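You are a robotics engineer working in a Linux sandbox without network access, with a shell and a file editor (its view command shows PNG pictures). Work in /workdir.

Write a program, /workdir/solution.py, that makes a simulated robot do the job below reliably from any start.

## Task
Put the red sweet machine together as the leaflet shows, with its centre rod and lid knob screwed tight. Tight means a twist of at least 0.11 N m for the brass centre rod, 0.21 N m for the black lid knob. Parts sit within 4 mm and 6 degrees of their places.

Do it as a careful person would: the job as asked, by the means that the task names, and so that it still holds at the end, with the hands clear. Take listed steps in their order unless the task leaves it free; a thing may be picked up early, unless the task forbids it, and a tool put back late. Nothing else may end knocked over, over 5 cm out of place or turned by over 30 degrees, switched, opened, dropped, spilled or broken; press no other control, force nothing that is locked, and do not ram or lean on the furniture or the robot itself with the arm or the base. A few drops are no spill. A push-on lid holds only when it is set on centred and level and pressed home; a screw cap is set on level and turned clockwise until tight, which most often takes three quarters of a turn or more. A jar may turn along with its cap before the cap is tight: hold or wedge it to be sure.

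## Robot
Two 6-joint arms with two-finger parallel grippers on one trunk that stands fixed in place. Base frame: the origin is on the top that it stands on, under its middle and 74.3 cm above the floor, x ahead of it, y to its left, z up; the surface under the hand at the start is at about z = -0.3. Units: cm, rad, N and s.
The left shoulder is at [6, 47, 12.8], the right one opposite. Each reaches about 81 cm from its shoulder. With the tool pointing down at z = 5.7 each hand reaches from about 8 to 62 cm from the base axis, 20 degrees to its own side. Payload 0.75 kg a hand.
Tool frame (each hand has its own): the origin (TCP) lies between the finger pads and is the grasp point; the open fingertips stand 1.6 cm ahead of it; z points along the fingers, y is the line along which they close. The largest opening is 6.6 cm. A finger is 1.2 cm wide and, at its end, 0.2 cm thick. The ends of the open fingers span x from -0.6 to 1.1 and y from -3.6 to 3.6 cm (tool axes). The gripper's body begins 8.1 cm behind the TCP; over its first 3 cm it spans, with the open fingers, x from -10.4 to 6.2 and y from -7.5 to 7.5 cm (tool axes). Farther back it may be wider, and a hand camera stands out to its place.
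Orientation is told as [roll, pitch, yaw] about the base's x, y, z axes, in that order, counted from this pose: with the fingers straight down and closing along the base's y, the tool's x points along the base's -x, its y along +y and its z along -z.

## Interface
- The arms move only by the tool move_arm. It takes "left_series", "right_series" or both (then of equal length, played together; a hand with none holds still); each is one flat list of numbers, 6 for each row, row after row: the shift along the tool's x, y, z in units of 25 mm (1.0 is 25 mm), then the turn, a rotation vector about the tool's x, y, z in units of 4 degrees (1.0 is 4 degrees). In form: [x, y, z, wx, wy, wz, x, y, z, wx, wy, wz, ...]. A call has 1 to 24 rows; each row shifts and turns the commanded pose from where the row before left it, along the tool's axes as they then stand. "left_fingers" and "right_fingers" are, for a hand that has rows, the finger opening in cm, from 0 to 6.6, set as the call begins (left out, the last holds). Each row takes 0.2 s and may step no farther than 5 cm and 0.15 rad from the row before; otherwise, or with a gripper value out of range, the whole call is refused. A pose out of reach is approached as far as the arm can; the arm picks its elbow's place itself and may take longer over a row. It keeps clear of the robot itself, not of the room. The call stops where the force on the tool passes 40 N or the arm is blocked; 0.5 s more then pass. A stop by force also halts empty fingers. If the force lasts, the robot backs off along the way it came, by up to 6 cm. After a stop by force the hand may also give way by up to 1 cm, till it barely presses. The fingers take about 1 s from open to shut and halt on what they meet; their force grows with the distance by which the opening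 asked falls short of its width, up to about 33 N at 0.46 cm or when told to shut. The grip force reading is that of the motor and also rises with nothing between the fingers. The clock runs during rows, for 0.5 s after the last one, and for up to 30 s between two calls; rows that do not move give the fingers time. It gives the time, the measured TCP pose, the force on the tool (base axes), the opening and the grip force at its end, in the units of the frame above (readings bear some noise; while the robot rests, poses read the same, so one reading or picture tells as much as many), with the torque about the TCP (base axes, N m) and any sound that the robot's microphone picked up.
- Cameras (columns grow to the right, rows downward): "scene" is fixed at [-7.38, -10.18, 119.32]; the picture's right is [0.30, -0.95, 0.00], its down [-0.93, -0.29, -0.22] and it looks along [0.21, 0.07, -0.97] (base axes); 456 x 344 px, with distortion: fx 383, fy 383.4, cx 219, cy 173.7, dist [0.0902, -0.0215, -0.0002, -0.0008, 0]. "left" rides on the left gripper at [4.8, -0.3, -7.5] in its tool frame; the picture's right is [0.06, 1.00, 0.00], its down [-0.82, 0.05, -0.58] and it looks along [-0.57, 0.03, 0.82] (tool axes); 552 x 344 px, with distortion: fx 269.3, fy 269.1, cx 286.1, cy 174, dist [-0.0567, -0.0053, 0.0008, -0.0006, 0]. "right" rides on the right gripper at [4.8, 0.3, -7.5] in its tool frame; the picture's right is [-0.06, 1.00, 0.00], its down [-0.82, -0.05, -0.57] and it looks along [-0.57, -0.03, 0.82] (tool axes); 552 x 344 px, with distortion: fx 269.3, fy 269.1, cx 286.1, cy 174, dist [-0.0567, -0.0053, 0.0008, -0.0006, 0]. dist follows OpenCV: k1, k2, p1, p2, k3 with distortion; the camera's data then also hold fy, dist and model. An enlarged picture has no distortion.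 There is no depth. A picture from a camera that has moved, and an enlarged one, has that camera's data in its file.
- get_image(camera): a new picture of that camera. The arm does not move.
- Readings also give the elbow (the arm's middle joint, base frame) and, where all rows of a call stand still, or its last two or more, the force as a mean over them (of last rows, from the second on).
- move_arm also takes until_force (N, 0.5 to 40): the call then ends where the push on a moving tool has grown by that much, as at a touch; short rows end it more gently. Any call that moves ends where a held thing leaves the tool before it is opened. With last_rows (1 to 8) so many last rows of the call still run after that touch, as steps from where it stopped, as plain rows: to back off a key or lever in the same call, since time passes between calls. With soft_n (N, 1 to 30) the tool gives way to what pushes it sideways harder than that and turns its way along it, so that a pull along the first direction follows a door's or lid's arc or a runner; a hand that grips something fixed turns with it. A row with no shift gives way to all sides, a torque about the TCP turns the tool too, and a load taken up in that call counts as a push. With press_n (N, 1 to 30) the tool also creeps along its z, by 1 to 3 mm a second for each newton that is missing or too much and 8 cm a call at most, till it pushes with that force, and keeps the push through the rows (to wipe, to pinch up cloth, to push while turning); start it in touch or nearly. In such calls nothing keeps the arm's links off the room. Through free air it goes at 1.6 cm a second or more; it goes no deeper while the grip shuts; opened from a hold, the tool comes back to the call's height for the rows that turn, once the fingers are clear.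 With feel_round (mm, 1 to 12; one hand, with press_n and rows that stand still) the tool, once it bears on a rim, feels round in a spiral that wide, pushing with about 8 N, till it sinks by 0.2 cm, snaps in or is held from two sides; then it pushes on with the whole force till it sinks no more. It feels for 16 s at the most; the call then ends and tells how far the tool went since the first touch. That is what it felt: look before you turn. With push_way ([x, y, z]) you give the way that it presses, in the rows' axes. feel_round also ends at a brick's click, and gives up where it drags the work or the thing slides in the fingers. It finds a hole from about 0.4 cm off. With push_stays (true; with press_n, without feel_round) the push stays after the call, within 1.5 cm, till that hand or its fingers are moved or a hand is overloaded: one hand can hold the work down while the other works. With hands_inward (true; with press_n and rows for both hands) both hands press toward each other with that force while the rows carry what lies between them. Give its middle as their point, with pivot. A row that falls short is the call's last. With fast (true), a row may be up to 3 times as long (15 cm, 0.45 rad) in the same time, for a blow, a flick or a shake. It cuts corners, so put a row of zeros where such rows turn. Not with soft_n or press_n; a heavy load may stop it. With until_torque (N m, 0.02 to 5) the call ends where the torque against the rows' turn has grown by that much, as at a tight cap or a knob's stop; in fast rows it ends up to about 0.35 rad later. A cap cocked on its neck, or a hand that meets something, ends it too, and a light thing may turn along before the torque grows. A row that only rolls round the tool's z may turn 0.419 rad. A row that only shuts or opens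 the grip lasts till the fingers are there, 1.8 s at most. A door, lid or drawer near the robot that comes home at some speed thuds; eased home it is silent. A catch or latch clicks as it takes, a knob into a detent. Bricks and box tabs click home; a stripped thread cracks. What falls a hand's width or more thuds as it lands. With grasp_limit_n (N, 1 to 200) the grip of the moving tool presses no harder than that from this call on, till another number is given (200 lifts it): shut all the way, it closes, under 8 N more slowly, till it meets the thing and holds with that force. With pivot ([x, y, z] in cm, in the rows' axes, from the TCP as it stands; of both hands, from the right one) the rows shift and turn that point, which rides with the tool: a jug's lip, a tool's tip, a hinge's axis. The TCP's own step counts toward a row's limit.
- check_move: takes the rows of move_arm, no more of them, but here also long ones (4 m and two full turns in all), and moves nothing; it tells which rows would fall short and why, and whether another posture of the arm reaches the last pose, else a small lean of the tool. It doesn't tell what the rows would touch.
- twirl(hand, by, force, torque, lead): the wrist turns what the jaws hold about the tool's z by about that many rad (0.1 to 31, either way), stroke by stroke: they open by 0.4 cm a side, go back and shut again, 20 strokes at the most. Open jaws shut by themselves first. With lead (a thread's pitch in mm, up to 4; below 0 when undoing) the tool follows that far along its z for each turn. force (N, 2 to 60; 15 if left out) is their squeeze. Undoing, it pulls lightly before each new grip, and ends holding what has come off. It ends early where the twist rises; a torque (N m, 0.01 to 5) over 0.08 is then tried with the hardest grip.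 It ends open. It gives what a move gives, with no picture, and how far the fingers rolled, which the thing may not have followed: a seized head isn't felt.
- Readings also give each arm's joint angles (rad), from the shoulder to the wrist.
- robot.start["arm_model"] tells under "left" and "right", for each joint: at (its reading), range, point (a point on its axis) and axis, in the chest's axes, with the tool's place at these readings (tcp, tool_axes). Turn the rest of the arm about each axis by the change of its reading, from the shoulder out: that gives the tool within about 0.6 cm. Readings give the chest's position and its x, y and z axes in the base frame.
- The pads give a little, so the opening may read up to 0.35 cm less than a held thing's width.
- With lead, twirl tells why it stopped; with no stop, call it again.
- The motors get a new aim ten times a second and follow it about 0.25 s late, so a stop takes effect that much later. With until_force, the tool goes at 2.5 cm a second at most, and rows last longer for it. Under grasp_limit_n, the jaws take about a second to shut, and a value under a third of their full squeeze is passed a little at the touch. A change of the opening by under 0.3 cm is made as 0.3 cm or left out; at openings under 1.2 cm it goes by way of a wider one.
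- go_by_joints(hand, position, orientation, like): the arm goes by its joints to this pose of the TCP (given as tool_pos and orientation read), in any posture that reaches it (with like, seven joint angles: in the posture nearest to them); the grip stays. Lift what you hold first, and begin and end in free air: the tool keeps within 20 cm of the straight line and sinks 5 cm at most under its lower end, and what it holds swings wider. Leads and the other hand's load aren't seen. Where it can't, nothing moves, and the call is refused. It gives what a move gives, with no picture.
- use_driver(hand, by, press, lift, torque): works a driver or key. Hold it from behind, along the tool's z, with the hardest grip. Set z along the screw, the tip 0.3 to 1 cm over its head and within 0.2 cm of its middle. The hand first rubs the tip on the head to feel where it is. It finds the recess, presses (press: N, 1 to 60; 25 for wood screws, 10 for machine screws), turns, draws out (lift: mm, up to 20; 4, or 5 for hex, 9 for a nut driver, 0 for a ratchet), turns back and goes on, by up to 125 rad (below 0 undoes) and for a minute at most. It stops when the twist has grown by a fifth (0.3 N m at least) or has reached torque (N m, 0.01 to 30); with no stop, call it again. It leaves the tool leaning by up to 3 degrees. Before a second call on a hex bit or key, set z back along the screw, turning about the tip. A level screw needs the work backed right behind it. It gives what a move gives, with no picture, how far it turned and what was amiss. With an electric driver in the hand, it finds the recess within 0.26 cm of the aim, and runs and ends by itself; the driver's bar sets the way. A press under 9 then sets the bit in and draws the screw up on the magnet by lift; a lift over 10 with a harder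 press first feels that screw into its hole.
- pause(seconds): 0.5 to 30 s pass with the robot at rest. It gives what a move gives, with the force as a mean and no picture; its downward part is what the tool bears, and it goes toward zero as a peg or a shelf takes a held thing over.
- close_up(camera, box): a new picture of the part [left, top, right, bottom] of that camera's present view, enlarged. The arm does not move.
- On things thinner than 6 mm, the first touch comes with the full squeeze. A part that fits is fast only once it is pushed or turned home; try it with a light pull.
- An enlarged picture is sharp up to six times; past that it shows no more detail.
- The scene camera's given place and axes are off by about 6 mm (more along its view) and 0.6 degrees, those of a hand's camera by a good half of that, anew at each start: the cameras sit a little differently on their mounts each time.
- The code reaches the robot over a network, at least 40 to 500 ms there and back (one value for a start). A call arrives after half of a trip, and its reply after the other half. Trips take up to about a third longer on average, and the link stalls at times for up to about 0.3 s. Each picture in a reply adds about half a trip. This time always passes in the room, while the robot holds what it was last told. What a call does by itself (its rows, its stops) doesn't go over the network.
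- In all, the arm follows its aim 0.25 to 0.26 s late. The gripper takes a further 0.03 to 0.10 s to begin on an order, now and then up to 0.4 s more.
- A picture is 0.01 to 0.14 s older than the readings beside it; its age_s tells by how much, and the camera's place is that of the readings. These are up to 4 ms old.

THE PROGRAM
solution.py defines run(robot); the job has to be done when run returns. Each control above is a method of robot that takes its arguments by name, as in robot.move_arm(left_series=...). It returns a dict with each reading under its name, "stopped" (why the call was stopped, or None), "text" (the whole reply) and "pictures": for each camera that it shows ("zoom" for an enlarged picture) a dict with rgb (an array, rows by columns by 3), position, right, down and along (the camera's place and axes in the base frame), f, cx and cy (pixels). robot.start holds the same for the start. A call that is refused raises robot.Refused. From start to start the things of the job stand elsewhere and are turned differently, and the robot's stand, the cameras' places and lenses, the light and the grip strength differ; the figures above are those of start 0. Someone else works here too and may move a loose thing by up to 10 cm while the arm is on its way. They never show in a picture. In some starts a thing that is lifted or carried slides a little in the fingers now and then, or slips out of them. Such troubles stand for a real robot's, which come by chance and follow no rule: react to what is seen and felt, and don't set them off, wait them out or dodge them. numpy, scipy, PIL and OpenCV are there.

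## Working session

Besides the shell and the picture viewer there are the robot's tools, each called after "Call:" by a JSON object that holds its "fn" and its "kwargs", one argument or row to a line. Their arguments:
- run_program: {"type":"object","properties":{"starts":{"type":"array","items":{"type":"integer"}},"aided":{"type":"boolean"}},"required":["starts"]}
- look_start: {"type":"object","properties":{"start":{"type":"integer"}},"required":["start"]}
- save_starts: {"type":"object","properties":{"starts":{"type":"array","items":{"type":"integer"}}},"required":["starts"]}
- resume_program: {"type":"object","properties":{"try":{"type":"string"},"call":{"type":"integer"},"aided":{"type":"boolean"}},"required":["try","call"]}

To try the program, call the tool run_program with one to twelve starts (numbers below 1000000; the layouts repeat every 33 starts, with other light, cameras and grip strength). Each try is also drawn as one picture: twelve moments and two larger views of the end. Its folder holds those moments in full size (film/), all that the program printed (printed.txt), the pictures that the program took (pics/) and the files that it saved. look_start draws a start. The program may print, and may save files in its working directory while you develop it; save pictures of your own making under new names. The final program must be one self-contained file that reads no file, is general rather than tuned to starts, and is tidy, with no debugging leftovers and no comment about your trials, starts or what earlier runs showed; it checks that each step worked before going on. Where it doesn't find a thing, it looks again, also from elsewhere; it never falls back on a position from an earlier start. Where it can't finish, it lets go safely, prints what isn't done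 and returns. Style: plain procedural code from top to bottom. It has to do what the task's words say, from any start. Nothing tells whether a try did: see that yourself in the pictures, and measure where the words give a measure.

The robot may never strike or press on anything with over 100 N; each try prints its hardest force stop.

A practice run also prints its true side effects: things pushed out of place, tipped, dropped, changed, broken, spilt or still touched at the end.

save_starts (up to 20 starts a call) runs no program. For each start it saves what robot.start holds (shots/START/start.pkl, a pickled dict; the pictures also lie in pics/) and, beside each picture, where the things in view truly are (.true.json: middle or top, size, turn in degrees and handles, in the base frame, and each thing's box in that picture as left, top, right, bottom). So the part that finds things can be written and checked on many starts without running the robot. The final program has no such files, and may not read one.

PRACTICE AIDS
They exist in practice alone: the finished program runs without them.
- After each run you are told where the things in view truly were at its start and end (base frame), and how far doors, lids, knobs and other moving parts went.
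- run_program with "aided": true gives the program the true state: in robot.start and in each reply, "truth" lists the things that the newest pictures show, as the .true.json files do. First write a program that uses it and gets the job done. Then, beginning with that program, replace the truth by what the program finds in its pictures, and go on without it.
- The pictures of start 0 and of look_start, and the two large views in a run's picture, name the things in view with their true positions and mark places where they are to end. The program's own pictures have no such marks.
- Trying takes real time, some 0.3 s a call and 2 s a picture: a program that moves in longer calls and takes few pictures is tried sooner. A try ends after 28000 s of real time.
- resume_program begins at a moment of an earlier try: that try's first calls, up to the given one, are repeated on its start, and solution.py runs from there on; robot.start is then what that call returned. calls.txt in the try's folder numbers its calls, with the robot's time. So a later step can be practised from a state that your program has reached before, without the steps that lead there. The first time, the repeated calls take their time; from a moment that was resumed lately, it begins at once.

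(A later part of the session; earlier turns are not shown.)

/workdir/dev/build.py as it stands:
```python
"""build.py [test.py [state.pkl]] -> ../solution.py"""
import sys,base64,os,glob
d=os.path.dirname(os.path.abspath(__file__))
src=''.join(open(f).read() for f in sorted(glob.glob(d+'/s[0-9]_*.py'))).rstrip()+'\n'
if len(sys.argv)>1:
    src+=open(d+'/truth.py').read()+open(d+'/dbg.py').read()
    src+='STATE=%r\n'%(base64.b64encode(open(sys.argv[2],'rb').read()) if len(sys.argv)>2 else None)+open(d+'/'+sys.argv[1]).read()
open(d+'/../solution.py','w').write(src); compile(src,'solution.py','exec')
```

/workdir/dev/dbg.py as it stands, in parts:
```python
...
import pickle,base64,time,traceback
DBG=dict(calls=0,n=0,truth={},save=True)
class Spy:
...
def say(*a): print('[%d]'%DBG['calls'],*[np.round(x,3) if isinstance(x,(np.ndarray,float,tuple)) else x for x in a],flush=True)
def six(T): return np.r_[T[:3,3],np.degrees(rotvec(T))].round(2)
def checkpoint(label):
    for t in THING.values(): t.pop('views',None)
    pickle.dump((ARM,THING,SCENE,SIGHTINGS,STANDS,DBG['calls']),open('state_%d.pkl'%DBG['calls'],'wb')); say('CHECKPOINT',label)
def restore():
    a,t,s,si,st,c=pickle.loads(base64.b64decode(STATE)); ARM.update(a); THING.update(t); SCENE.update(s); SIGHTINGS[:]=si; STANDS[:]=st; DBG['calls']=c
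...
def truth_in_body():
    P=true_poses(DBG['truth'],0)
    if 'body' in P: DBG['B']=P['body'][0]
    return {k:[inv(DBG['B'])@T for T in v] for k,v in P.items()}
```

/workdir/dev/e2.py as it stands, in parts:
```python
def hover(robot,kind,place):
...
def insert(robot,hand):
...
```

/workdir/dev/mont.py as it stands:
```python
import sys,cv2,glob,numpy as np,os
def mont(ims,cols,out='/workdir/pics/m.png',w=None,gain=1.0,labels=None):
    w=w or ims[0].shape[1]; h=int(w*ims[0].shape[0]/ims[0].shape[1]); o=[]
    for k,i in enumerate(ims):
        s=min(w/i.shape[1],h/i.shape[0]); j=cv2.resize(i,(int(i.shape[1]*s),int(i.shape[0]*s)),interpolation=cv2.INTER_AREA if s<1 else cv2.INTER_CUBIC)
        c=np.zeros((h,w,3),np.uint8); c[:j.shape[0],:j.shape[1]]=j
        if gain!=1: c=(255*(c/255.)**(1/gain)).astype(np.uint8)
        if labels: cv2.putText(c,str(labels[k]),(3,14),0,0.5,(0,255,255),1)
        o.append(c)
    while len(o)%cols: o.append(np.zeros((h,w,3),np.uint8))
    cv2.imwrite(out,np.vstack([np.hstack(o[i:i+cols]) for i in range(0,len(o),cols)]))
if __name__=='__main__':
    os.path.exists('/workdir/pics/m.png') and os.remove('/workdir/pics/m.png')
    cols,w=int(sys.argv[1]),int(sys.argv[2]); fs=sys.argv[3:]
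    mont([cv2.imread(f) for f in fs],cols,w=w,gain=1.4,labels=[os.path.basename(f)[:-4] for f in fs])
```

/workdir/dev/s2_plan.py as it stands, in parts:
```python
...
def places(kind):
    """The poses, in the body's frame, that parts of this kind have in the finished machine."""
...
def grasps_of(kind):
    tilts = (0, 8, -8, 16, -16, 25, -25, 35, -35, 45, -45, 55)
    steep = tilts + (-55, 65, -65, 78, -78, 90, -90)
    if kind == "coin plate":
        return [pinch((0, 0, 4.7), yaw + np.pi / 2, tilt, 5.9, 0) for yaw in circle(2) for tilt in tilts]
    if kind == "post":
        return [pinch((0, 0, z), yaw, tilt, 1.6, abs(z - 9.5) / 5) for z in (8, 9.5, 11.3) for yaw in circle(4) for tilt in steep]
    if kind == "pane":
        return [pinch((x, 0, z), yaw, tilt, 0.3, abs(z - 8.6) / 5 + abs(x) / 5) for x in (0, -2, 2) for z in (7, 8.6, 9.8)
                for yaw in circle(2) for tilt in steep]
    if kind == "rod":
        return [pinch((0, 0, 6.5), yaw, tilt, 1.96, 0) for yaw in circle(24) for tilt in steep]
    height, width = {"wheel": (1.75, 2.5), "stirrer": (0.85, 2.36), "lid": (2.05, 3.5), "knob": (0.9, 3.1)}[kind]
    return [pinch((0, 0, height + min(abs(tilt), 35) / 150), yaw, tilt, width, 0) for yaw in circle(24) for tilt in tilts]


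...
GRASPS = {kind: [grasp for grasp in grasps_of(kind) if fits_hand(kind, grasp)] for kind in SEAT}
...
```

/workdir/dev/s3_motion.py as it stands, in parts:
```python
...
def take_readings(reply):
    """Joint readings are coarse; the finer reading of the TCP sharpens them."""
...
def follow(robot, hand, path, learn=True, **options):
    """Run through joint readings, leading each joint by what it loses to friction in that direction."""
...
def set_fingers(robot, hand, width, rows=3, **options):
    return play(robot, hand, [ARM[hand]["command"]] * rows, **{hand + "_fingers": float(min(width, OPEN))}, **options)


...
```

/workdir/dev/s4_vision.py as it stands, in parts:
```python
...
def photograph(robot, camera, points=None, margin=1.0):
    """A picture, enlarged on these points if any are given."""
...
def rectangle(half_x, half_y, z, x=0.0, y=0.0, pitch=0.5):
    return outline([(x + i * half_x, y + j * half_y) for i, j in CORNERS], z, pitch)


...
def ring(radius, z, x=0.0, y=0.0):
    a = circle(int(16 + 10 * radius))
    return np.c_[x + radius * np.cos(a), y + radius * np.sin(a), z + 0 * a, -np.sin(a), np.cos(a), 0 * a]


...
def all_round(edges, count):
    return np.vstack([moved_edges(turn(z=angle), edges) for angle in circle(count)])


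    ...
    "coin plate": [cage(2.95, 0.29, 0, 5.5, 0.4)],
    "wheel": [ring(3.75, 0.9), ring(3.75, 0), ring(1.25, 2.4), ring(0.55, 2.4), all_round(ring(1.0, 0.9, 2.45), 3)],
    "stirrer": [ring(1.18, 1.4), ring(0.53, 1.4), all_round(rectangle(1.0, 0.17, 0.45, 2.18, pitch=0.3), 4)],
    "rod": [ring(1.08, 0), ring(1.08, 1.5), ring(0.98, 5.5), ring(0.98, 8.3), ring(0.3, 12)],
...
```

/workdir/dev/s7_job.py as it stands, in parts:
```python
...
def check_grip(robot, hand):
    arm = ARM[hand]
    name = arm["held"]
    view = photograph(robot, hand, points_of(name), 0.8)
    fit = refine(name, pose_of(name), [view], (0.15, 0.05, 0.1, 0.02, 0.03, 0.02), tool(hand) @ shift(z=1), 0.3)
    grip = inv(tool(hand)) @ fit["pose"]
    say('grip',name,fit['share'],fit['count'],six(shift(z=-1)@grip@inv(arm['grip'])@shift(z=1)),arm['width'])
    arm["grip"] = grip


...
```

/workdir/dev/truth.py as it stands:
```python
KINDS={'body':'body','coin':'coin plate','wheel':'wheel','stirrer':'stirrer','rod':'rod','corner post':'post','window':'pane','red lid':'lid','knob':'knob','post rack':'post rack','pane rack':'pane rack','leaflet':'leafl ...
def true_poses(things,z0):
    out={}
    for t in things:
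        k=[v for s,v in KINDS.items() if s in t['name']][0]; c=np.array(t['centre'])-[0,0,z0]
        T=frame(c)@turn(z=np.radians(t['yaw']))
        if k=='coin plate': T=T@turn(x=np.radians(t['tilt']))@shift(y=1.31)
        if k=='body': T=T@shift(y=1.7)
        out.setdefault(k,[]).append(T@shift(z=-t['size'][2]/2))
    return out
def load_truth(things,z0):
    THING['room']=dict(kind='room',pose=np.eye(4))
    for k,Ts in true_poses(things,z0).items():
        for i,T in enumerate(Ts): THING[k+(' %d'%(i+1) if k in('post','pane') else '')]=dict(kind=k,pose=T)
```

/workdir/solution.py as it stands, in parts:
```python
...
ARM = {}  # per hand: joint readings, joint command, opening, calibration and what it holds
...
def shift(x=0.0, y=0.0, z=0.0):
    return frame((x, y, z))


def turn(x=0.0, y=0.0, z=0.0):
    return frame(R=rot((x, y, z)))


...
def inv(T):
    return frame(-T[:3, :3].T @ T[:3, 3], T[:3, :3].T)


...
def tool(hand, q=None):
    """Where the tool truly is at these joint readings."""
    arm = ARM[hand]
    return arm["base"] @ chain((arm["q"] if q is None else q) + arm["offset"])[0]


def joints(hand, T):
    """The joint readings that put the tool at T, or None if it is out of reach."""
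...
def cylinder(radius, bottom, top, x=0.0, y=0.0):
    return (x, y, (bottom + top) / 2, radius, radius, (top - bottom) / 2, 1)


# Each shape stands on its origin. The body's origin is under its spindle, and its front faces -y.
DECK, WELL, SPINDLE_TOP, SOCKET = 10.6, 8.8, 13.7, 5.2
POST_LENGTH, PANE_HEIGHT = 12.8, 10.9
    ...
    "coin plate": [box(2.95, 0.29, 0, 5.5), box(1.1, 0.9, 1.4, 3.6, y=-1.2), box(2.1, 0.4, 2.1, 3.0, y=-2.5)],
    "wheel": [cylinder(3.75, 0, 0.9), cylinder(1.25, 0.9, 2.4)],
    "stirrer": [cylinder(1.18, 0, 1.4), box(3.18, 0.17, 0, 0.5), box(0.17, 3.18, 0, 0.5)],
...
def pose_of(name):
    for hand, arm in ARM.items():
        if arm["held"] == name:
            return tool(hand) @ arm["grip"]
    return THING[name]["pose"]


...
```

Call:
{"fn": "resume_program", "kwargs": {
  "try": "011_start7",
  "call": 42,
  "aided": true
}}

```text
start 7: the program ran to its end; ended at 127 s after 19 calls; force stops 0; side effects: vendor coin plate is still touched; picture: runs/012_start7/film.png
truly, at the start (base frame, cm): red sweet machine body middle [23.4, -8.4, 6.6], turned -87.0 degrees; grooved corner post middle [36.9, -29.7, 6.7], turned -92.0 degrees; grooved corner post middle [43.6, -29.9, 6.7], turned -92.0 degrees; grooved corner post middle [36.8, -36.7, 6.7], turned -92.0 degrees; grooved corner post middle [43.5, -36.9, 6.7], turned -92.0 degrees; yellow-edged window pane middle [17.3, 22.7, 5.8], turned -104.0 degrees; yellow-edged window pane middle [22.1, 21.5, 5.8], turned -104.0 degrees; yellow-edged window pane middle [27.4, 20.3, 5.8], turned -104.0 degrees; yellow-edged window pane middle [32.3, 19.1, 5.8], turned -104.0 degrees; coin plate middle [36.9, -7.0, 1.2], turned -84.0 degrees; white dispensing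 wheel middle [30.8, 7.1, 0.9], turned -90.0 degrees; blue stirrer middle [44.1, 6.8, 0.4], turned -161.0 degrees; square red lid middle [24.5, -49.9, 1.1], turned 76.0 degrees; brass centre rod middle [32.2, -23.2, 5.7], turned -60.0 degrees; black lid knob middle [3.6, -16.7, 0.6], turned -143.0 degrees; holed post rack middle [36.3, -33.2, 0.7], turned -92.0 degrees
truly, at the end (base frame, cm): red sweet machine body middle [23.4, -8.4, 6.6], turned -87.0 degrees; grooved corner post middle [36.9, -29.7, 6.7], turned -92.0 degrees; grooved corner post middle [43.6, -29.9, 6.7], turned -92.0 degrees; grooved corner post middle [36.8, -36.7, 6.7], turned -92.0 degrees; grooved corner post middle [43.5, -36.9, 6.7], turned -92.0 degrees; yellow-edged window pane middle [17.3, 22.7, 5.8], turned -104.0 degrees; yellow-edged window pane middle [22.1, 21.5, 5.8], turned -104.0 degrees; yellow-edged window pane middle [27.4, 20.3, 5.8], turned -104.0 degrees; yellow-edged window pane middle [32.3, 19.1, 5.8], turned -104.0 degrees; coin plate middle [16.7, -8.8, 11.9], turned -86.0 degrees; white dispensing wheel middle [30.8, 7.1, 0.9], turned -90.0 degrees; blue stirrer middle [44.1, 6.8, 0.4], turned -161.0 degrees; square red lid middle [24.5, -49.9, 1.1], turned 76.0 degrees; black lid knob middle [3.6, -16.7, 0.6], turned -143.0 degrees; slotted pane rack middle [24.8, 20.9, 1.0], turned -104.0 degrees; holed post rack middle [36.3, -33.2, 0.7], turned -92.0 degrees
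[42] PLAN coin plate right -45 2.264
[45] look coin plate 0.903 84 [ 0.23 -0.17  0.12  0.42 -0.32 -1.33]
[47] look coin plate 0.944 167 [ 0.1   0.08  0.04 -0.42 -0.11  0.7 ]
[51] at [ 0.05  0.03 -0.04 -0.37  0.05  0.19]
[52] shut [ 0.11 -0.01 -0.05 -0.45  0.11  0.25] 5.89 33.1
[54] grip coin plate 0.986 70 [ 0.    0.02  0.04  0.39 -0.39  0.06] 5.89
[56] grip coin plate 0.859 61 [-0.01  0.02 -0.03 -1.5  -1.5  -0.85] 5.89
[57] body 0.832 79 [-0.03 -0.02  0.08 -0.03  0.01 -0.03]
[57] CHECKPOINT hover coin plate
[58] above [-0.   -0.04  4.82  0.42  0.21  0.22]
[59] z 4.4 [-0.03 -0.03  4.4   0.12 -0.    0.1 ] [2.0, 2.4, 2.5]
[60] z 4.1 [-0.05 -0.01  4.39  0.03  0.29  0.16] [1.5, 2.4, 5.2]
[61] z 3.8 [-0.05  0.01  4.33 -0.32  1.15  0.71] [2.5, 2.0, 10.8]
```

```bash
cd /workdir && ls runs/012_start7; python3 dev/mont.py 2 700 runs/012_start7/o*.jpg
```

```text
calls.txt
film
film.png
o0045_001_coinplate.jpg
o0047_002_coinplate.jpg
o0047_003_coinplate.jpg
o0054_004_coinplate.jpg
o0056_005_coinplate.jpg
o0057_006_body.jpg
pics
printed.txt
solution.py
state_57.pkl
```

View /workdir/pics/m.png

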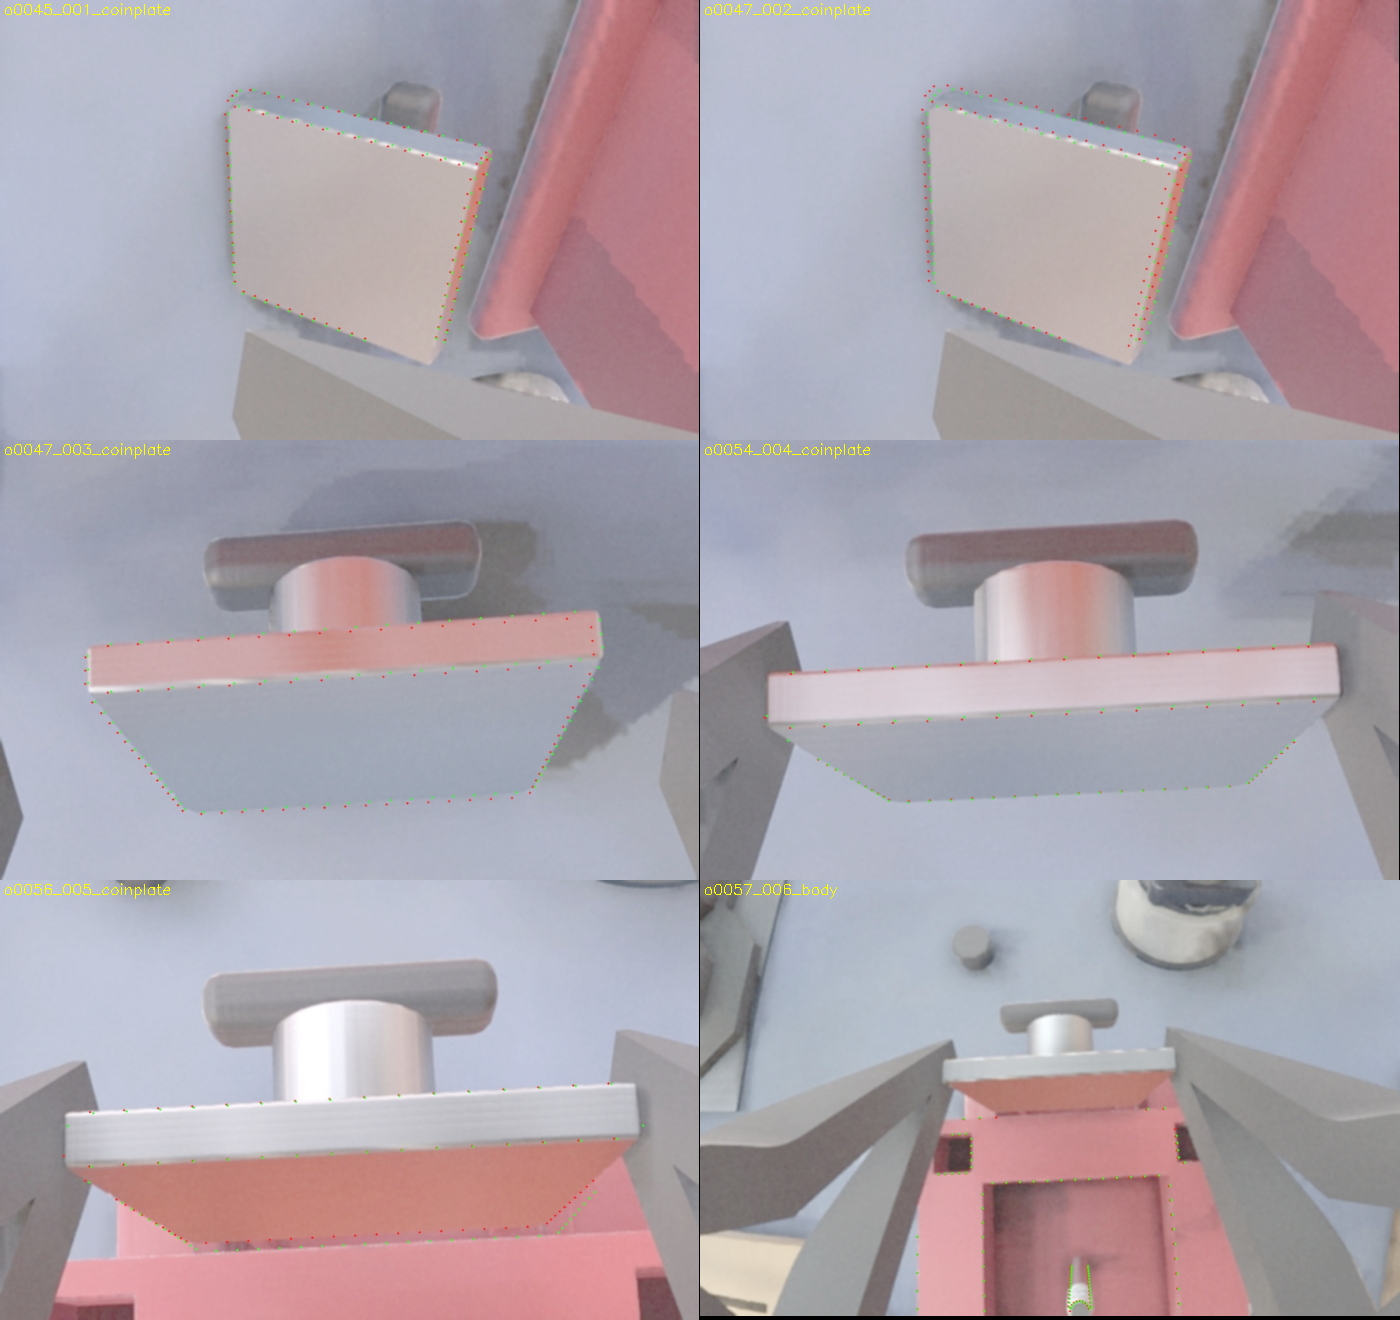

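```bash
cd /workdir/dev && python3 - <<'EOF'
s=open('s7_job.py').read()
s=s.replace("""tool(hand) @ shift(z=1), 0.3)
""","""tool(hand) @ shift(z=1), 0.1)
""")
open('s7_job.py','w').write(s)
EOF
python3 build.py e2.py ../runs/011_start7/state_42.pkl
```

```text
(no output)
```

Call:
{"fn": "resume_program", "kwargs": {
  "try": "011_start7",
  "call": 42,
  "aided": true
}}

```text
start 7: the program ran to its end; ended at 234 s after 99 calls; force stops 0; side effects: none; picture: runs/013_start7/film.png
truly, at the start (base frame, cm): red sweet machine body middle [23.4, -8.4, 6.6], turned -87.0 degrees; grooved corner post middle [36.9, -29.7, 6.7], turned -92.0 degrees; grooved corner post middle [43.6, -29.9, 6.7], turned -92.0 degrees; grooved corner post middle [36.8, -36.7, 6.7], turned -92.0 degrees; grooved corner post middle [43.5, -36.9, 6.7], turned -92.0 degrees; yellow-edged window pane middle [17.3, 22.7, 5.8], turned -104.0 degrees; yellow-edged window pane middle [22.1, 21.5, 5.8], turned -104.0 degrees; yellow-edged window pane middle [27.4, 20.3, 5.8], turned -104.0 degrees; yellow-edged window pane middle [32.3, 19.1, 5.8], turned -104.0 degrees; coin plate middle [36.9, -7.0, 1.2], turned -84.0 degrees; white dispensing wheel middle [30.8, 7.1, 0.9], turned -90.0 degrees; blue stirrer middle [44.1, 6.8, 0.4], turned -161.0 degrees; square red lid middle [24.5, -49.9, 1.1], turned 76.0 degrees; brass centre rod middle [32.2, -23.2, 5.7], turned -60.0 degrees; black lid knob middle [3.6, -16.7, 0.6], turned -143.0 degrees; holed post rack middle [36.3, -33.2, 0.7], turned -92.0 degrees
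truly, at the end (base frame, cm): red sweet machine body middle [23.4, -8.4, 6.6], turned -87.0 degrees; grooved corner post middle [36.9, -29.7, 6.7], turned -92.0 degrees; grooved corner post middle [43.6, -29.9, 6.7], turned -92.0 degrees; grooved corner post middle [36.8, -36.7, 6.7], turned -92.0 degrees; grooved corner post middle [43.5, -36.9, 6.7], turned -92.0 degrees; yellow-edged window pane middle [17.3, 22.7, 5.8], turned -104.0 degrees; yellow-edged window pane middle [32.3, 19.1, 5.8], turned -104.0 degrees; coin plate middle [16.7, -8.8, 7.5], turned -87.0 degrees; white dispensing wheel middle [25.1, -8.2, 9.6], turned -87.0 degrees; blue stirrer middle [25.1, -8.2, 11.5], turned -86.0 degrees; square red lid middle [24.5, -49.9, 1.1], turned 76.0 degrees; brass centre rod middle [32.2, -23.2, 5.7], turned -60.0 degrees; black lid knob middle [3.6, -16.7, 0.6], turned -143.0 degrees; holed post rack middle [36.3, -33.2, 0.7], turned -92.0 degrees; slotted pane rack middle [24.8, 20.9, 1.0], turned -104.0 degrees; sweet machine leaflet middle [63.7, -10.2, 13.0], turned -91.0 degrees
05,  2.  ,  0.  , -0.  ])]
[71] CHECKPOINT done coin plate
[71] PLAN wheel right 8 0.04
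[75] look wheel 0.623 127 [ 0.35  0.05  0.26 -0.15  0.25 -0.09]
[77] look wheel 0.571 234 [-0.04 -0.06 -0.04 -0.06  0.16  0.4 ]
[80] at [ 0.04  0.05 -0.02 -0.22 -0.09  0.29]
[81] shut [-0.09  0.02 -0.01 -0.11 -0.4   0.4 ] 2.29 33.1
[83] grip wheel 0.696 103 [ 0.05  0.02  0.02  0.66 -0.36 -0.  ] 2.29
[85] grip wheel 0.669 99 [ 0.01 -0.01 -0.01 -0.   -0.07 -0.04] 2.29
[86] body 0.936 73 [-0.04 -0.06 -0.01 -0.01 -0.02  0.05]
[86] CHECKPOINT hover wheel
[93] above [ 0.04  0.02  5.27 -0.09 -0.22 -0.01]
[94] z 4.9 [ 0.04  0.05  4.76  0.05 -0.01 -0.21] [4.2, 9.1, 2.2]
[95] z 4.6 [ 0.03 -0.03  4.6   0.01  0.04  0.08] [1.1, 2.5, 3.4]
[96] z 4.3 [ 0.08 -0.02  4.47  0.09  0.   -0.  ] [0.3, 1.8, 4.1]
[97] z 4.0 [ 0.01 -0.02  4.12  0.06  0.03 -0.06] [0.1, 0.5, 4.0]
[98] z 3.7 [-0.01  0.01  3.81  0.06  0.16 -0.01] [0.9, 1.1, 4.0]
[99] z 3.4 [-0.03 -0.01  3.56  0.03  0.14  0.02] [0.2, 2.0, 4.0]
[100] z 2.4 [ 0.01  0.07  2.49 -0.    0.07  0.08] [-0.2, 2.1, 4.3]
[101] z 1.4 [-0.03 -0.    1.43  0.    0.21 -0.16] [1.3, 1.1, 3.8]
[102] z 0.4 [-0.03  0.03  0.57  0.12  0.1   0.08] [1.8, 0.3, 4.6]
[103] z 0.0 [-0.02 -0.02  0.15  0.05  0.23  0.06] [0.6, 1.7, 7.2]
[106] truth [array([-0.11,  0.01,  8.65,  0.  ,  0.  ,  0.  ])]
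[106] CHECKPOINT done wheel
[106] PLAN stirrer left 16 0.779
[110] look stirrer 0.707 65 [ 0.12  0.38  0.09  0.05 -0.   -0.71]
[112] look stirrer 0.685 126 [-0.    0.    0.02  0.08 -0.04 -0.04]
[117] at [ 0.01 -0.    0.13  0.02 -0.28  0.2 ]
[118] shut [ 0.06 -0.    0.14  0.03 -0.08  0.29] 2.29 33.0
[120] grip stirrer 0.841 53 [ 0.    0.01 -0.03 -0.04 -0.72  1.17] 2.29
[123] grip stirrer 0.873 55 [ 0.01 -0.   -0.02  0.13  0.2   0.09] 2.29
[124] body 0.813 87 [ 0.01 -0.01 -0.03 -0.04 -0.01 -0.  ]
[124] CHECKPOINT hover stirrer
[131] above [-0.19 -0.    3.21 -0.08  0.44 -0.19]
[132] z 2.5 [-0.12 -0.    2.41 -0.1   0.38 -0.21] [5.3, -20.3, 2.8]
[133] z 2.2 [-0.13 -0.    2.05 -0.09  0.35 -0.27] [6.6, -22.1, 3.1]
[134] z 1.9 [-0.13  0.01  1.52  0.01  0.33 -0.12] [3.4, -11.1, -2.7]
[135] z 1.6 [ 0.01  0.04  1.66  0.19  0.1  -0.1 ] [-5.6, 21.6, -4.9]
[136] z 1.3 [-0.14 -0.03  1.   -0.18  0.59 -0.13] [6.0, -21.4, 4.1]
[137] z 1.0 [-0.12 -0.06  0.74 -0.09  0.24 -0.33] [6.0, -22.1, 2.9]
[138] z 0.0 [-0.15 -0.01  0.08  0.16  0.41 -0.21] [-0.1, -0.8, 5.3]
[141] truth [array([-1.100e-01,  1.000e-02,  1.105e+01,  0.000e+00,  0.000e+00,
        1.000e+00])]
[141] CHECKPOINT done stirrer
```

```bash
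cd /workdir && sed -n 8,24p runs/013_start7/printed.txt; ls runs/013_start7 | tr '\n' ' '; python3 dev/mont.py 2 700 runs/013_start7/o0075*.jpg runs/013_start7/o0085*.jpg runs/013_start7/o0110*.jpg runs/013_start7/o0123*.jpg
```

```text
[57] body 0.822 88 [-0.01 -0.02  0.04 -0.05  0.02 -0.02]
[57] CHECKPOINT hover coin plate
[60] above [ 0.03 -0.01  4.76  0.42 -0.02 -0.  ]
[61] z 4.4 [ 0.02 -0.03  4.37 -0.02 -0.14  0.15] [1.2, 2.2, 2.3]
[62] z 4.1 [ 0.11 -0.06  4.09 -0.1  -0.12  0.16] [2.3, 2.2, 2.6]
[63] z 3.8 [ 0.07 -0.06  3.89 -0.1  -0.12  0.1 ] [0.5, 2.0, 2.2]
[64] z 3.5 [ 0.05 -0.02  3.42 -0.12 -0.04  0.18] [1.2, 2.5, 2.4]
[65] z 3.2 [ 0.06 -0.03  3.1   0.02 -0.03  0.05] [0.3, 1.3, 1.5]
[66] z 2.9 [ 0.07 -0.04  2.83 -0.08 -0.04  0.07] [1.0, 2.7, 2.7]
[67] z 1.9 [ 0.06 -0.06  1.84 -0.11  0.08  0.1 ] [0.1, 1.2, 1.9]
[68] z 1.8 [ 0.04  0.09  1.73  0.23 -0.43  0.01] [-6.9, -9.7, -1.9]
[71] truth [array([ 0.05, -7.01,  5.05,  2.  ,  0.  , -0.  ])]
[71] CHECKPOINT done coin plate
[71] PLAN wheel right 8 0.04
[75] look wheel 0.623 127 [ 0.35  0.05  0.26 -0.15  0.25 -0.09]
[77] look wheel 0.571 234 [-0.04 -0.06 -0.04 -0.06  0.16  0.4 ]
[80] at [ 0.04  0.05 -0.02 -0.22 -0.09  0.29]
calls.txt film film.png o0045_001_coinplate.jpg o0047_002_coinplate.jpg o0047_003_coinplate.jpg o0054_004_coinplate.jpg o0056_005_coinplate.jpg o0057_006_body.jpg o0075_007_wheel.jpg o0077_008_wheel.jpg o0077_009_wheel.jpg o0083_010_wheel.jpg o0085_011_wheel.jpg o0086_012_body.jpg o0110_013_stirrer.jpg o0112_014_stirrer.jpg o0112_015_stirrer.jpg o0120_016_stirrer.jpg o0123_017_stirrer.jpg o0124_018_body.jpg pics printed.txt solution.py state_106.pkl state_124.pkl state_141.pkl state_57.pkl state_71.pkl state_86.pkl 
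```

View /workdir/pics/m.png

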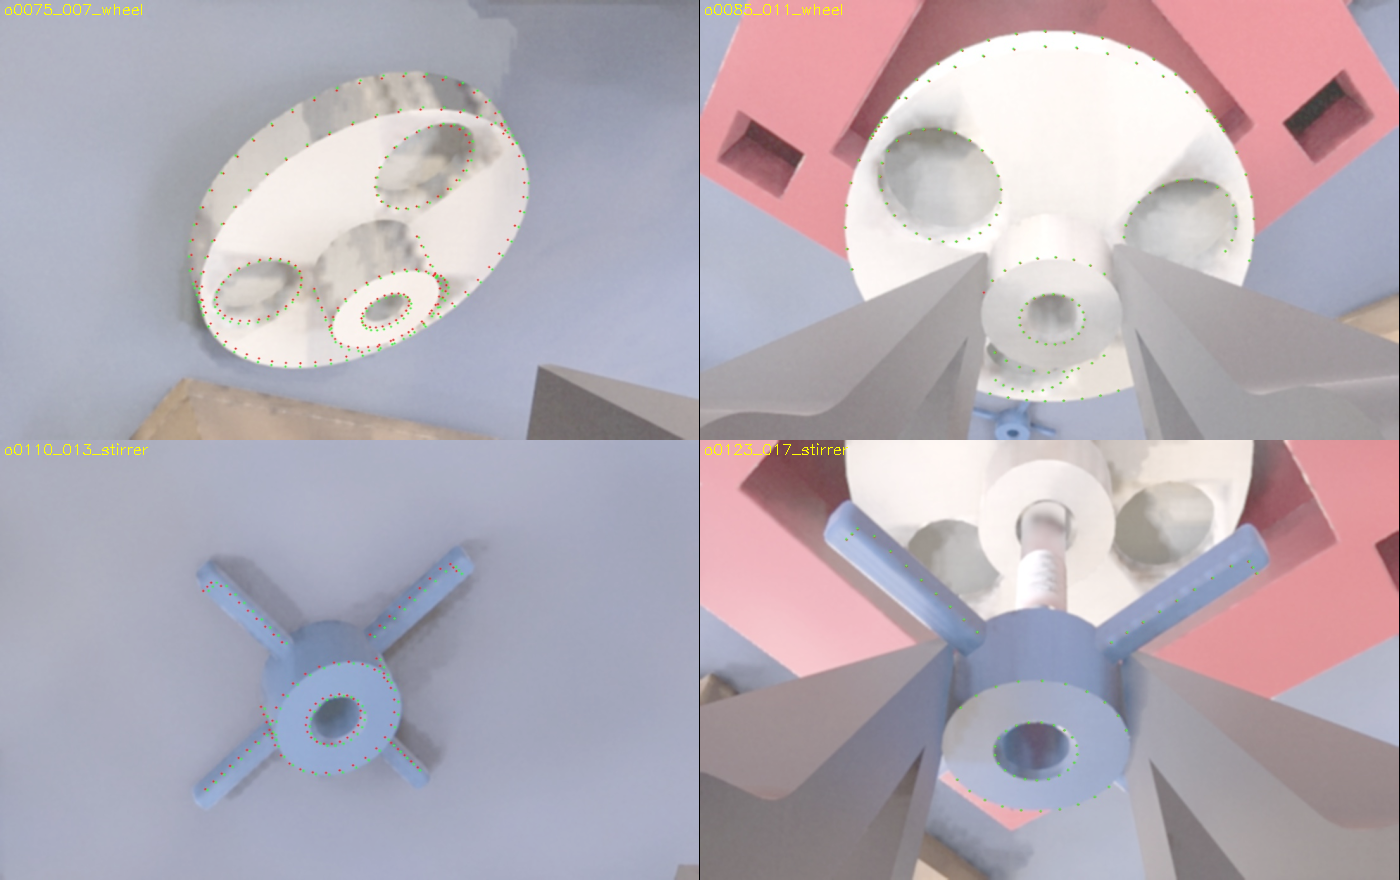

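```bash
cd /workdir/dev && python3 - <<'EOF'
s=open('s1_geom.py').read()
s=s.replace("10.6, 8.8, 13.7, 5.2","10.6, 8.7, 13.7, 5.2").replace("cylinder(1.25, 0.9, 2.4)","cylinder(1.19, 0.9, 2.4)")
open('s1_geom.py','w').write(s)
s=open('s4_vision.py').read()
s=s.replace("ring(1.25, 2.4), ring(0.55, 2.4), all_round(ring(1.0, 0.9, 2.45), 3)","ring(1.19, 2.4), ring(0.5, 2.4), all_round(ring(1.0, 0.9, 2.4), 3)").replace("ring(0.53, 1.4), all_round(rectangle(1.0, 0.17, 0.45, 2.18, pitch=0.3), 4)]","ring(0.5, 1.4), ring(1.18, 0)] + [all_round(rectangle(1.0, 0.17, z, 2.18, pitch=0.3), 4) for z in (0, 0.5)]")
open('s4_vision.py','w').write(s)
s=open('s2_plan.py').read()
s=s.replace('"wheel": (1.75, 2.5)','"wheel": (1.75, 2.36)').replace("-7.1 if","-7.08 if")
open('s2_plan.py','w').write(s)
s=open('e2.py').read()
open('e_lib.py','w').write(s[:s.index('def run')])
b=open('build.py').read().replace("open(d+'/dbg.py').read()","open(d+'/dbg.py').read()+open(d+'/e_lib.py').read()"); open('build.py','w').write(b)
EOF
sed -i 's/^DBG=dict/np.set_printoptions(suppress=True,linewidth=200)\nDBG=dict/' dbg.py
cat > e3.py <<'EOF'
def run(robot):
    robot=Spy(robot); restore()
    GRASPS['rod'][:]=[g for g in GRASPS['rod'] if g['tilt']==0]
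    hand=hover(robot,'rod',places('rod')[0]); insert(robot,hand)
    arm=ARM[hand]; name,g,goal,B=arm['job']; now=lambda:six(inv(B@goal)@pose_of(name))
    checkpoint('on thread')
    for i in range(4):
        r=take_readings(robot.twirl(hand=hand,by=4,force=15,torque=0.18,lead=1.0)); say(r['text'][:600],now())
        photograph(robot,hand); say('truth',[six(T) for T in truth_in_body()['rod']],[t for t in DBG['truth'] if 'rod' in t['name']])
EOF
python3 build.py e3.py ../runs/013_start7/state_141.pkl
```

```text
(no output)
```

Call:
{"fn": "resume_program", "kwargs": {
  "try": "013_start7",
  "call": 141,
  "aided": true
}}

```text
start 7: the program ran to its end; ended at 381 s after 37 calls; force stops 0; side effects: none; picture: runs/014_start7/film.png
truly, at the start (base frame, cm): red sweet machine body middle [23.4, -8.4, 6.6], turned -87.0 degrees; grooved corner post middle [36.9, -29.7, 6.7], turned -92.0 degrees; grooved corner post middle [43.6, -29.9, 6.7], turned -92.0 degrees; grooved corner post middle [36.8, -36.7, 6.7], turned -92.0 degrees; grooved corner post middle [43.5, -36.9, 6.7], turned -92.0 degrees; yellow-edged window pane middle [17.3, 22.7, 5.8], turned -104.0 degrees; yellow-edged window pane middle [22.1, 21.5, 5.8], turned -104.0 degrees; yellow-edged window pane middle [27.4, 20.3, 5.8], turned -104.0 degrees; yellow-edged window pane middle [32.3, 19.1, 5.8], turned -104.0 degrees; coin plate middle [36.9, -7.0, 1.2], turned -84.0 degrees; white dispensing wheel middle [30.8, 7.1, 0.9], turned -90.0 degrees; blue stirrer middle [44.1, 6.8, 0.4], turned -161.0 degrees; square red lid middle [24.5, -49.9, 1.1], turned 76.0 degrees; brass centre rod middle [32.2, -23.2, 5.7], turned -60.0 degrees; black lid knob middle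 [3.6, -16.7, 0.6], turned -143.0 degrees; holed post rack middle [36.3, -33.2, 0.7], turned -92.0 degrees
truly, at the end (base frame, cm): red sweet machine body middle [23.4, -8.4, 6.6], turned -87.0 degrees; grooved corner post middle [36.9, -29.7, 6.7], turned -92.0 degrees; grooved corner post middle [43.6, -29.9, 6.7], turned -92.0 degrees; grooved corner post middle [36.8, -36.7, 6.7], turned -92.0 degrees; yellow-edged window pane middle [17.3, 22.7, 5.8], turned -104.0 degrees; yellow-edged window pane middle [22.1, 21.5, 5.8], turned -104.0 degrees; yellow-edged window pane middle [27.4, 20.3, 5.8], turned -104.0 degrees; yellow-edged window pane middle [32.3, 19.1, 5.8], turned -104.0 degrees; coin plate middle [17.2, -8.7, 12.1], turned -87.0 degrees; white dispensing wheel middle [25.1, -8.2, 9.6], turned -87.0 degrees; blue stirrer middle [25.1, -8.2, 11.5], turned -86.0 degrees; square red lid middle [24.5, -49.9, 1.1], turned 76.0 degrees; brass centre rod middle [25.1, -8.3, 18.4], turned 79.0 degrees; black lid knob middle [3.6, -16.7, 0.6], turned -143.0 degrees; holed post rack middle [36.3, -33.2, 0.7], turned -92.0 degrees; slotted pane rack middle [24.8, 20.9, 1.0], turned -104.0 degrees
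tation: [-0.002, -0.181, 0.003]
left_wrist_force: [5.0, -0.7, 5.2]
left_mean force: [3.92, -1.05, 5.22]
left_wrist_torque: [0.03, -0.24, 0.04]
left_grip_width: 3.19
left_gripper_force: 0.1
left_joint angles: [0.005, -0.55, 0.0, 1.552, 0.0, 1.958, 0.009]
left_elbow: [-4.61, 47.11, 41.5]
right_tool_pos: [24.82, -7.73, 19.89]
right_orientation: [-0.033, -0.023, 1.576]
right_wrist_force: [0.6, -0.3, -0.9]
right_mean force: [0.96, 2.06, 0.66]
right_wrist_torque: [0.18, -0.1, 0.02]
right_grip_width: 5.13
right_gripper_force: 0.1
right_joint a [  0.19   0.07   0.23  -0.8   -1.49 177.01]
[174] truth [array([ -0.01,   0.  ,  12.85,  -0.  ,  -0.  , -98.  ])] [{'name': 'brass centre rod', 'centre': [25.1, -8.3, 18.6], 'size': [2.2, 2.2, 12.0], 'yaw': 175.0, 'tilt': 0, 'foot_top_z': [12.6, 24.6]}]
[175] time: 357.4
left_tool_pos: [24.29, 46.9, 38.02]
left_orientation: [-0.002, -0.181, 0.003]
left_wrist_force: [5.0, -0.2, 5.4]
left_mean force: [4.01, -1.03, 5.18]
left_wrist_torque: [0.05, -0.24, 0.07]
left_grip_width: 3.19
left_gripper_force: 0.1
left_joint angles: [0.005, -0.55, 0.0, 1.552, 0.0, 1.958, 0.009]
left_elbow: [-4.61, 47.11, 41.5]
right_tool_pos: [24.87, -7.73, 19.79]
right_orientation: [0.04, -0.012, -0.682]
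right_wrist_force: [-1.7, -3.0, -1.3]
right_mean force: [-1.16, -3.41, -1.27]
right_wrist_torque: [-0.06, -0.02, -0.02]
right_grip_width: 3.13
right_gripper_force: 0.0
right_j [-0.04 -0.02  0.13  0.06  0.09 47.61]
[176] truth [array([-0.01,  0.  , 12.75,  0.  ,  0.  , 34.  ])] [{'name': 'brass centre rod', 'centre': [25.1, -8.3, 18.5], 'size': [2.2, 2.2, 12.0], 'yaw': -53.0, 'tilt': 0, 'foot_top_z': [12.5, 24.5]}]
[177] time: 381.0
left_tool_pos: [24.29, 46.9, 38.01]
left_orientation: [-0.002, -0.181, 0.003]
left_wrist_force: [4.2, -1.0, 5.2]
left_mean force: [4.03, -0.86, 5.18]
left_wrist_torque: [0.05, -0.25, 0.04]
left_grip_width: 3.19
left_gripper_force: 0.0
left_joint angles: [0.005, -0.55, 0.0, 1.552, 0.0, 1.958, 0.009]
left_elbow: [-4.61, 47.11, 41.5]
right_tool_pos: [24.82, -7.63, 19.75]
right_orientation: [0.033, 0.026, -1.651]
right_wrist_force: [-4.2, -8.0, -4.1]
right_mean force: [-3.58, -7.85, -4.2]
right_wrist_torque: [0.16, -0.09, 0.02]
right_grip_width: 5.13
right_gripper_force: 0.1
right_join [-0.23  0.06  0.09  0.36  0.8  -7.92]
[178] truth [array([ -0.01,   0.  ,  12.65,   0.  ,   0.  , 166.  ])] [{'name': 'brass centre rod', 'centre': [25.1, -8.3, 18.4], 'size': [2.2, 2.2, 12.0], 'yaw': 79.0, 'tilt': 0, 'foot_top_z': [12.5, 24.4]}]
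```

```bash
cd /workdir && grep '^\[' runs/014_start7/printed.txt | cut -c1-150; python3 dev/mont.py 3 460 runs/014_start7/o*.jpg $(ls runs/014_start7/pics/*.png | tail -3)
```

```text
[141] PLAN rod right 0 0.0
[146] look rod 0.772 122 [ 0.14 -0.28  0.02  0.05 -0.15 -0.  ]
[149] look rod 0.796 234 [ 0.02 -0.06  0.04  0.04  0.08  0.13]
[157] at [ 0.06 -0.05  0.02  0.03  0.19 -0.09]
[158] shut [-0.1  -0.02  0.01 -0.06 -0.25  0.06] 1.91 33.2
[160] grip rod 0.8 104 [-0.02  0.02 -0.03  0.39  0.33  0.01] 1.91
[162] grip rod 0.869 113 [ 0.01 -0.   -0.   -0.01 -0.07 -0.  ] 1.91
[163] body 0.985 66 [-0.01 -0.02  0.02  0.02  0.01  0.  ]
[163] CHECKPOINT hover rod
[165] above [-0.05 -0.    1.41 -0.02  0.04 -0.17]
[166] z 1.05 [-0.03 -0.02  1.12 -0.04 -0.02 -0.14] [5.9, 10.4, 3.3]
[167] z 0.75 [-0.06  0.02  0.79 -0.03  0.02 -0.17] [4.0, 9.5, 3.0]
[168] z 0.45 [ 0.03 -0.01  0.45 -0.1  -0.14 -0.19] [4.6, 9.9, 3.6]
[169] z 0.15 [ 0.01  0.01  0.45 -0.03 -0.   -0.18] [4.4, 9.5, 6.4]
[170] z 0.0 [-0.02  0.01  0.45  0.1   0.24  0.  ] [3.8, 6.7, 7.9]
[170] CHECKPOINT on thread
[171] time: 304.2
[172] truth [array([ -0.01,   0.  ,  12.95,   0.  ,   0.  , 130.  ])] [{'name': 'brass centre rod', 'centre': [25.1, -8.3, 18.7], 'size': [2.2, 2.2, 1
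[173] time: 338.5
[174] truth [array([ -0.01,   0.  ,  12.85,  -0.  ,  -0.  , -98.  ])] [{'name': 'brass centre rod', 'centre': [25.1, -8.3, 18.6], 'size': [2.2, 2.2, 1
[175] time: 357.4
[176] truth [array([-0.01,  0.  , 12.75,  0.  ,  0.  , 34.  ])] [{'name': 'brass centre rod', 'centre': [25.1, -8.3, 18.5], 'size': [2.2, 2.2, 12.0], 
[177] time: 381.0
[178] truth [array([ -0.01,   0.  ,  12.65,   0.  ,   0.  , 166.  ])] [{'name': 'brass centre rod', 'centre': [25.1, -8.3, 18.4], 'size': [2.2, 2.2, 1
```

View /workdir/pics/m.png

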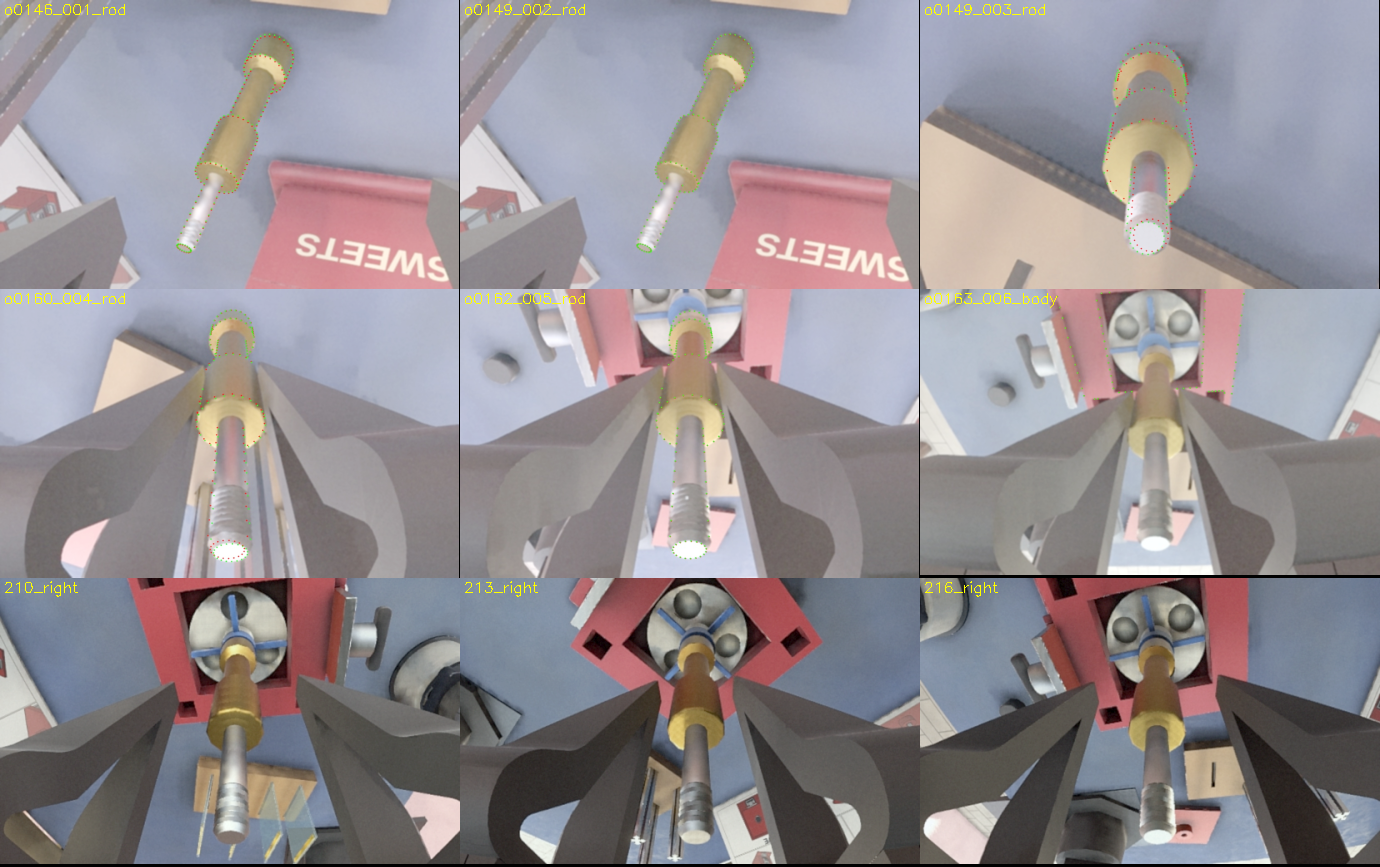

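```bash
cd /workdir/dev && cat > e4.py <<'EOF'
def run(robot):
    robot=Spy(robot); restore(); hand='right'
    arm=ARM[hand]; name,g,goal,B=arm['job']; now=lambda:six(inv(B@goal)@tool(hand)@arm['grip'])
    say(arm['q']); z=0.45; total=0
    def at(q6):
        T=shift(z=z)@B@goal; q=joints(hand,T@inv(arm['grip'])); return joints(hand,T@turn(z=q[5]-q6)@inv(arm['grip']))
    for s in range(8):
        q6=arm['q'][5]; o=[]
        while q6<2.5:
            d=1.0 if total<21 else 0.25; d=min(d,2.6-q6); path=[]
            for i in range(int(d/.12)+1): q6+=d/(int(d/.12)+1); path.append(at(q6))
            total+=d; z=max(-0.15,0.45-total/6.28*.15)
            r=follow(robot,hand,path,learn=False); o.append('%.2f/%d'%(r[hand+'_wrist_torque'][2],1000*(arm['q'][5]-arm['command'][5])))
            if 'sound' in r['text']: say(r['text'][-200:])
        photograph(robot,hand); say(total,' '.join(o),[(t['foot_top_z'],t['yaw']) for t in DBG['truth'] if 'rod' in t['name'] or 'body' in t['name']])
        if total>30: break
        set_fingers(robot,hand,3.2,3); follow(robot,hand,[at(a) for a in np.linspace(q6,-2.6,40)[1:]],learn=False); set_fingers(robot,hand,0,4)
    say(list(r.keys()))
EOF
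python3 build.py e4.py ../runs/014_start7/state_170.pkl
```

```text
(no output)
```

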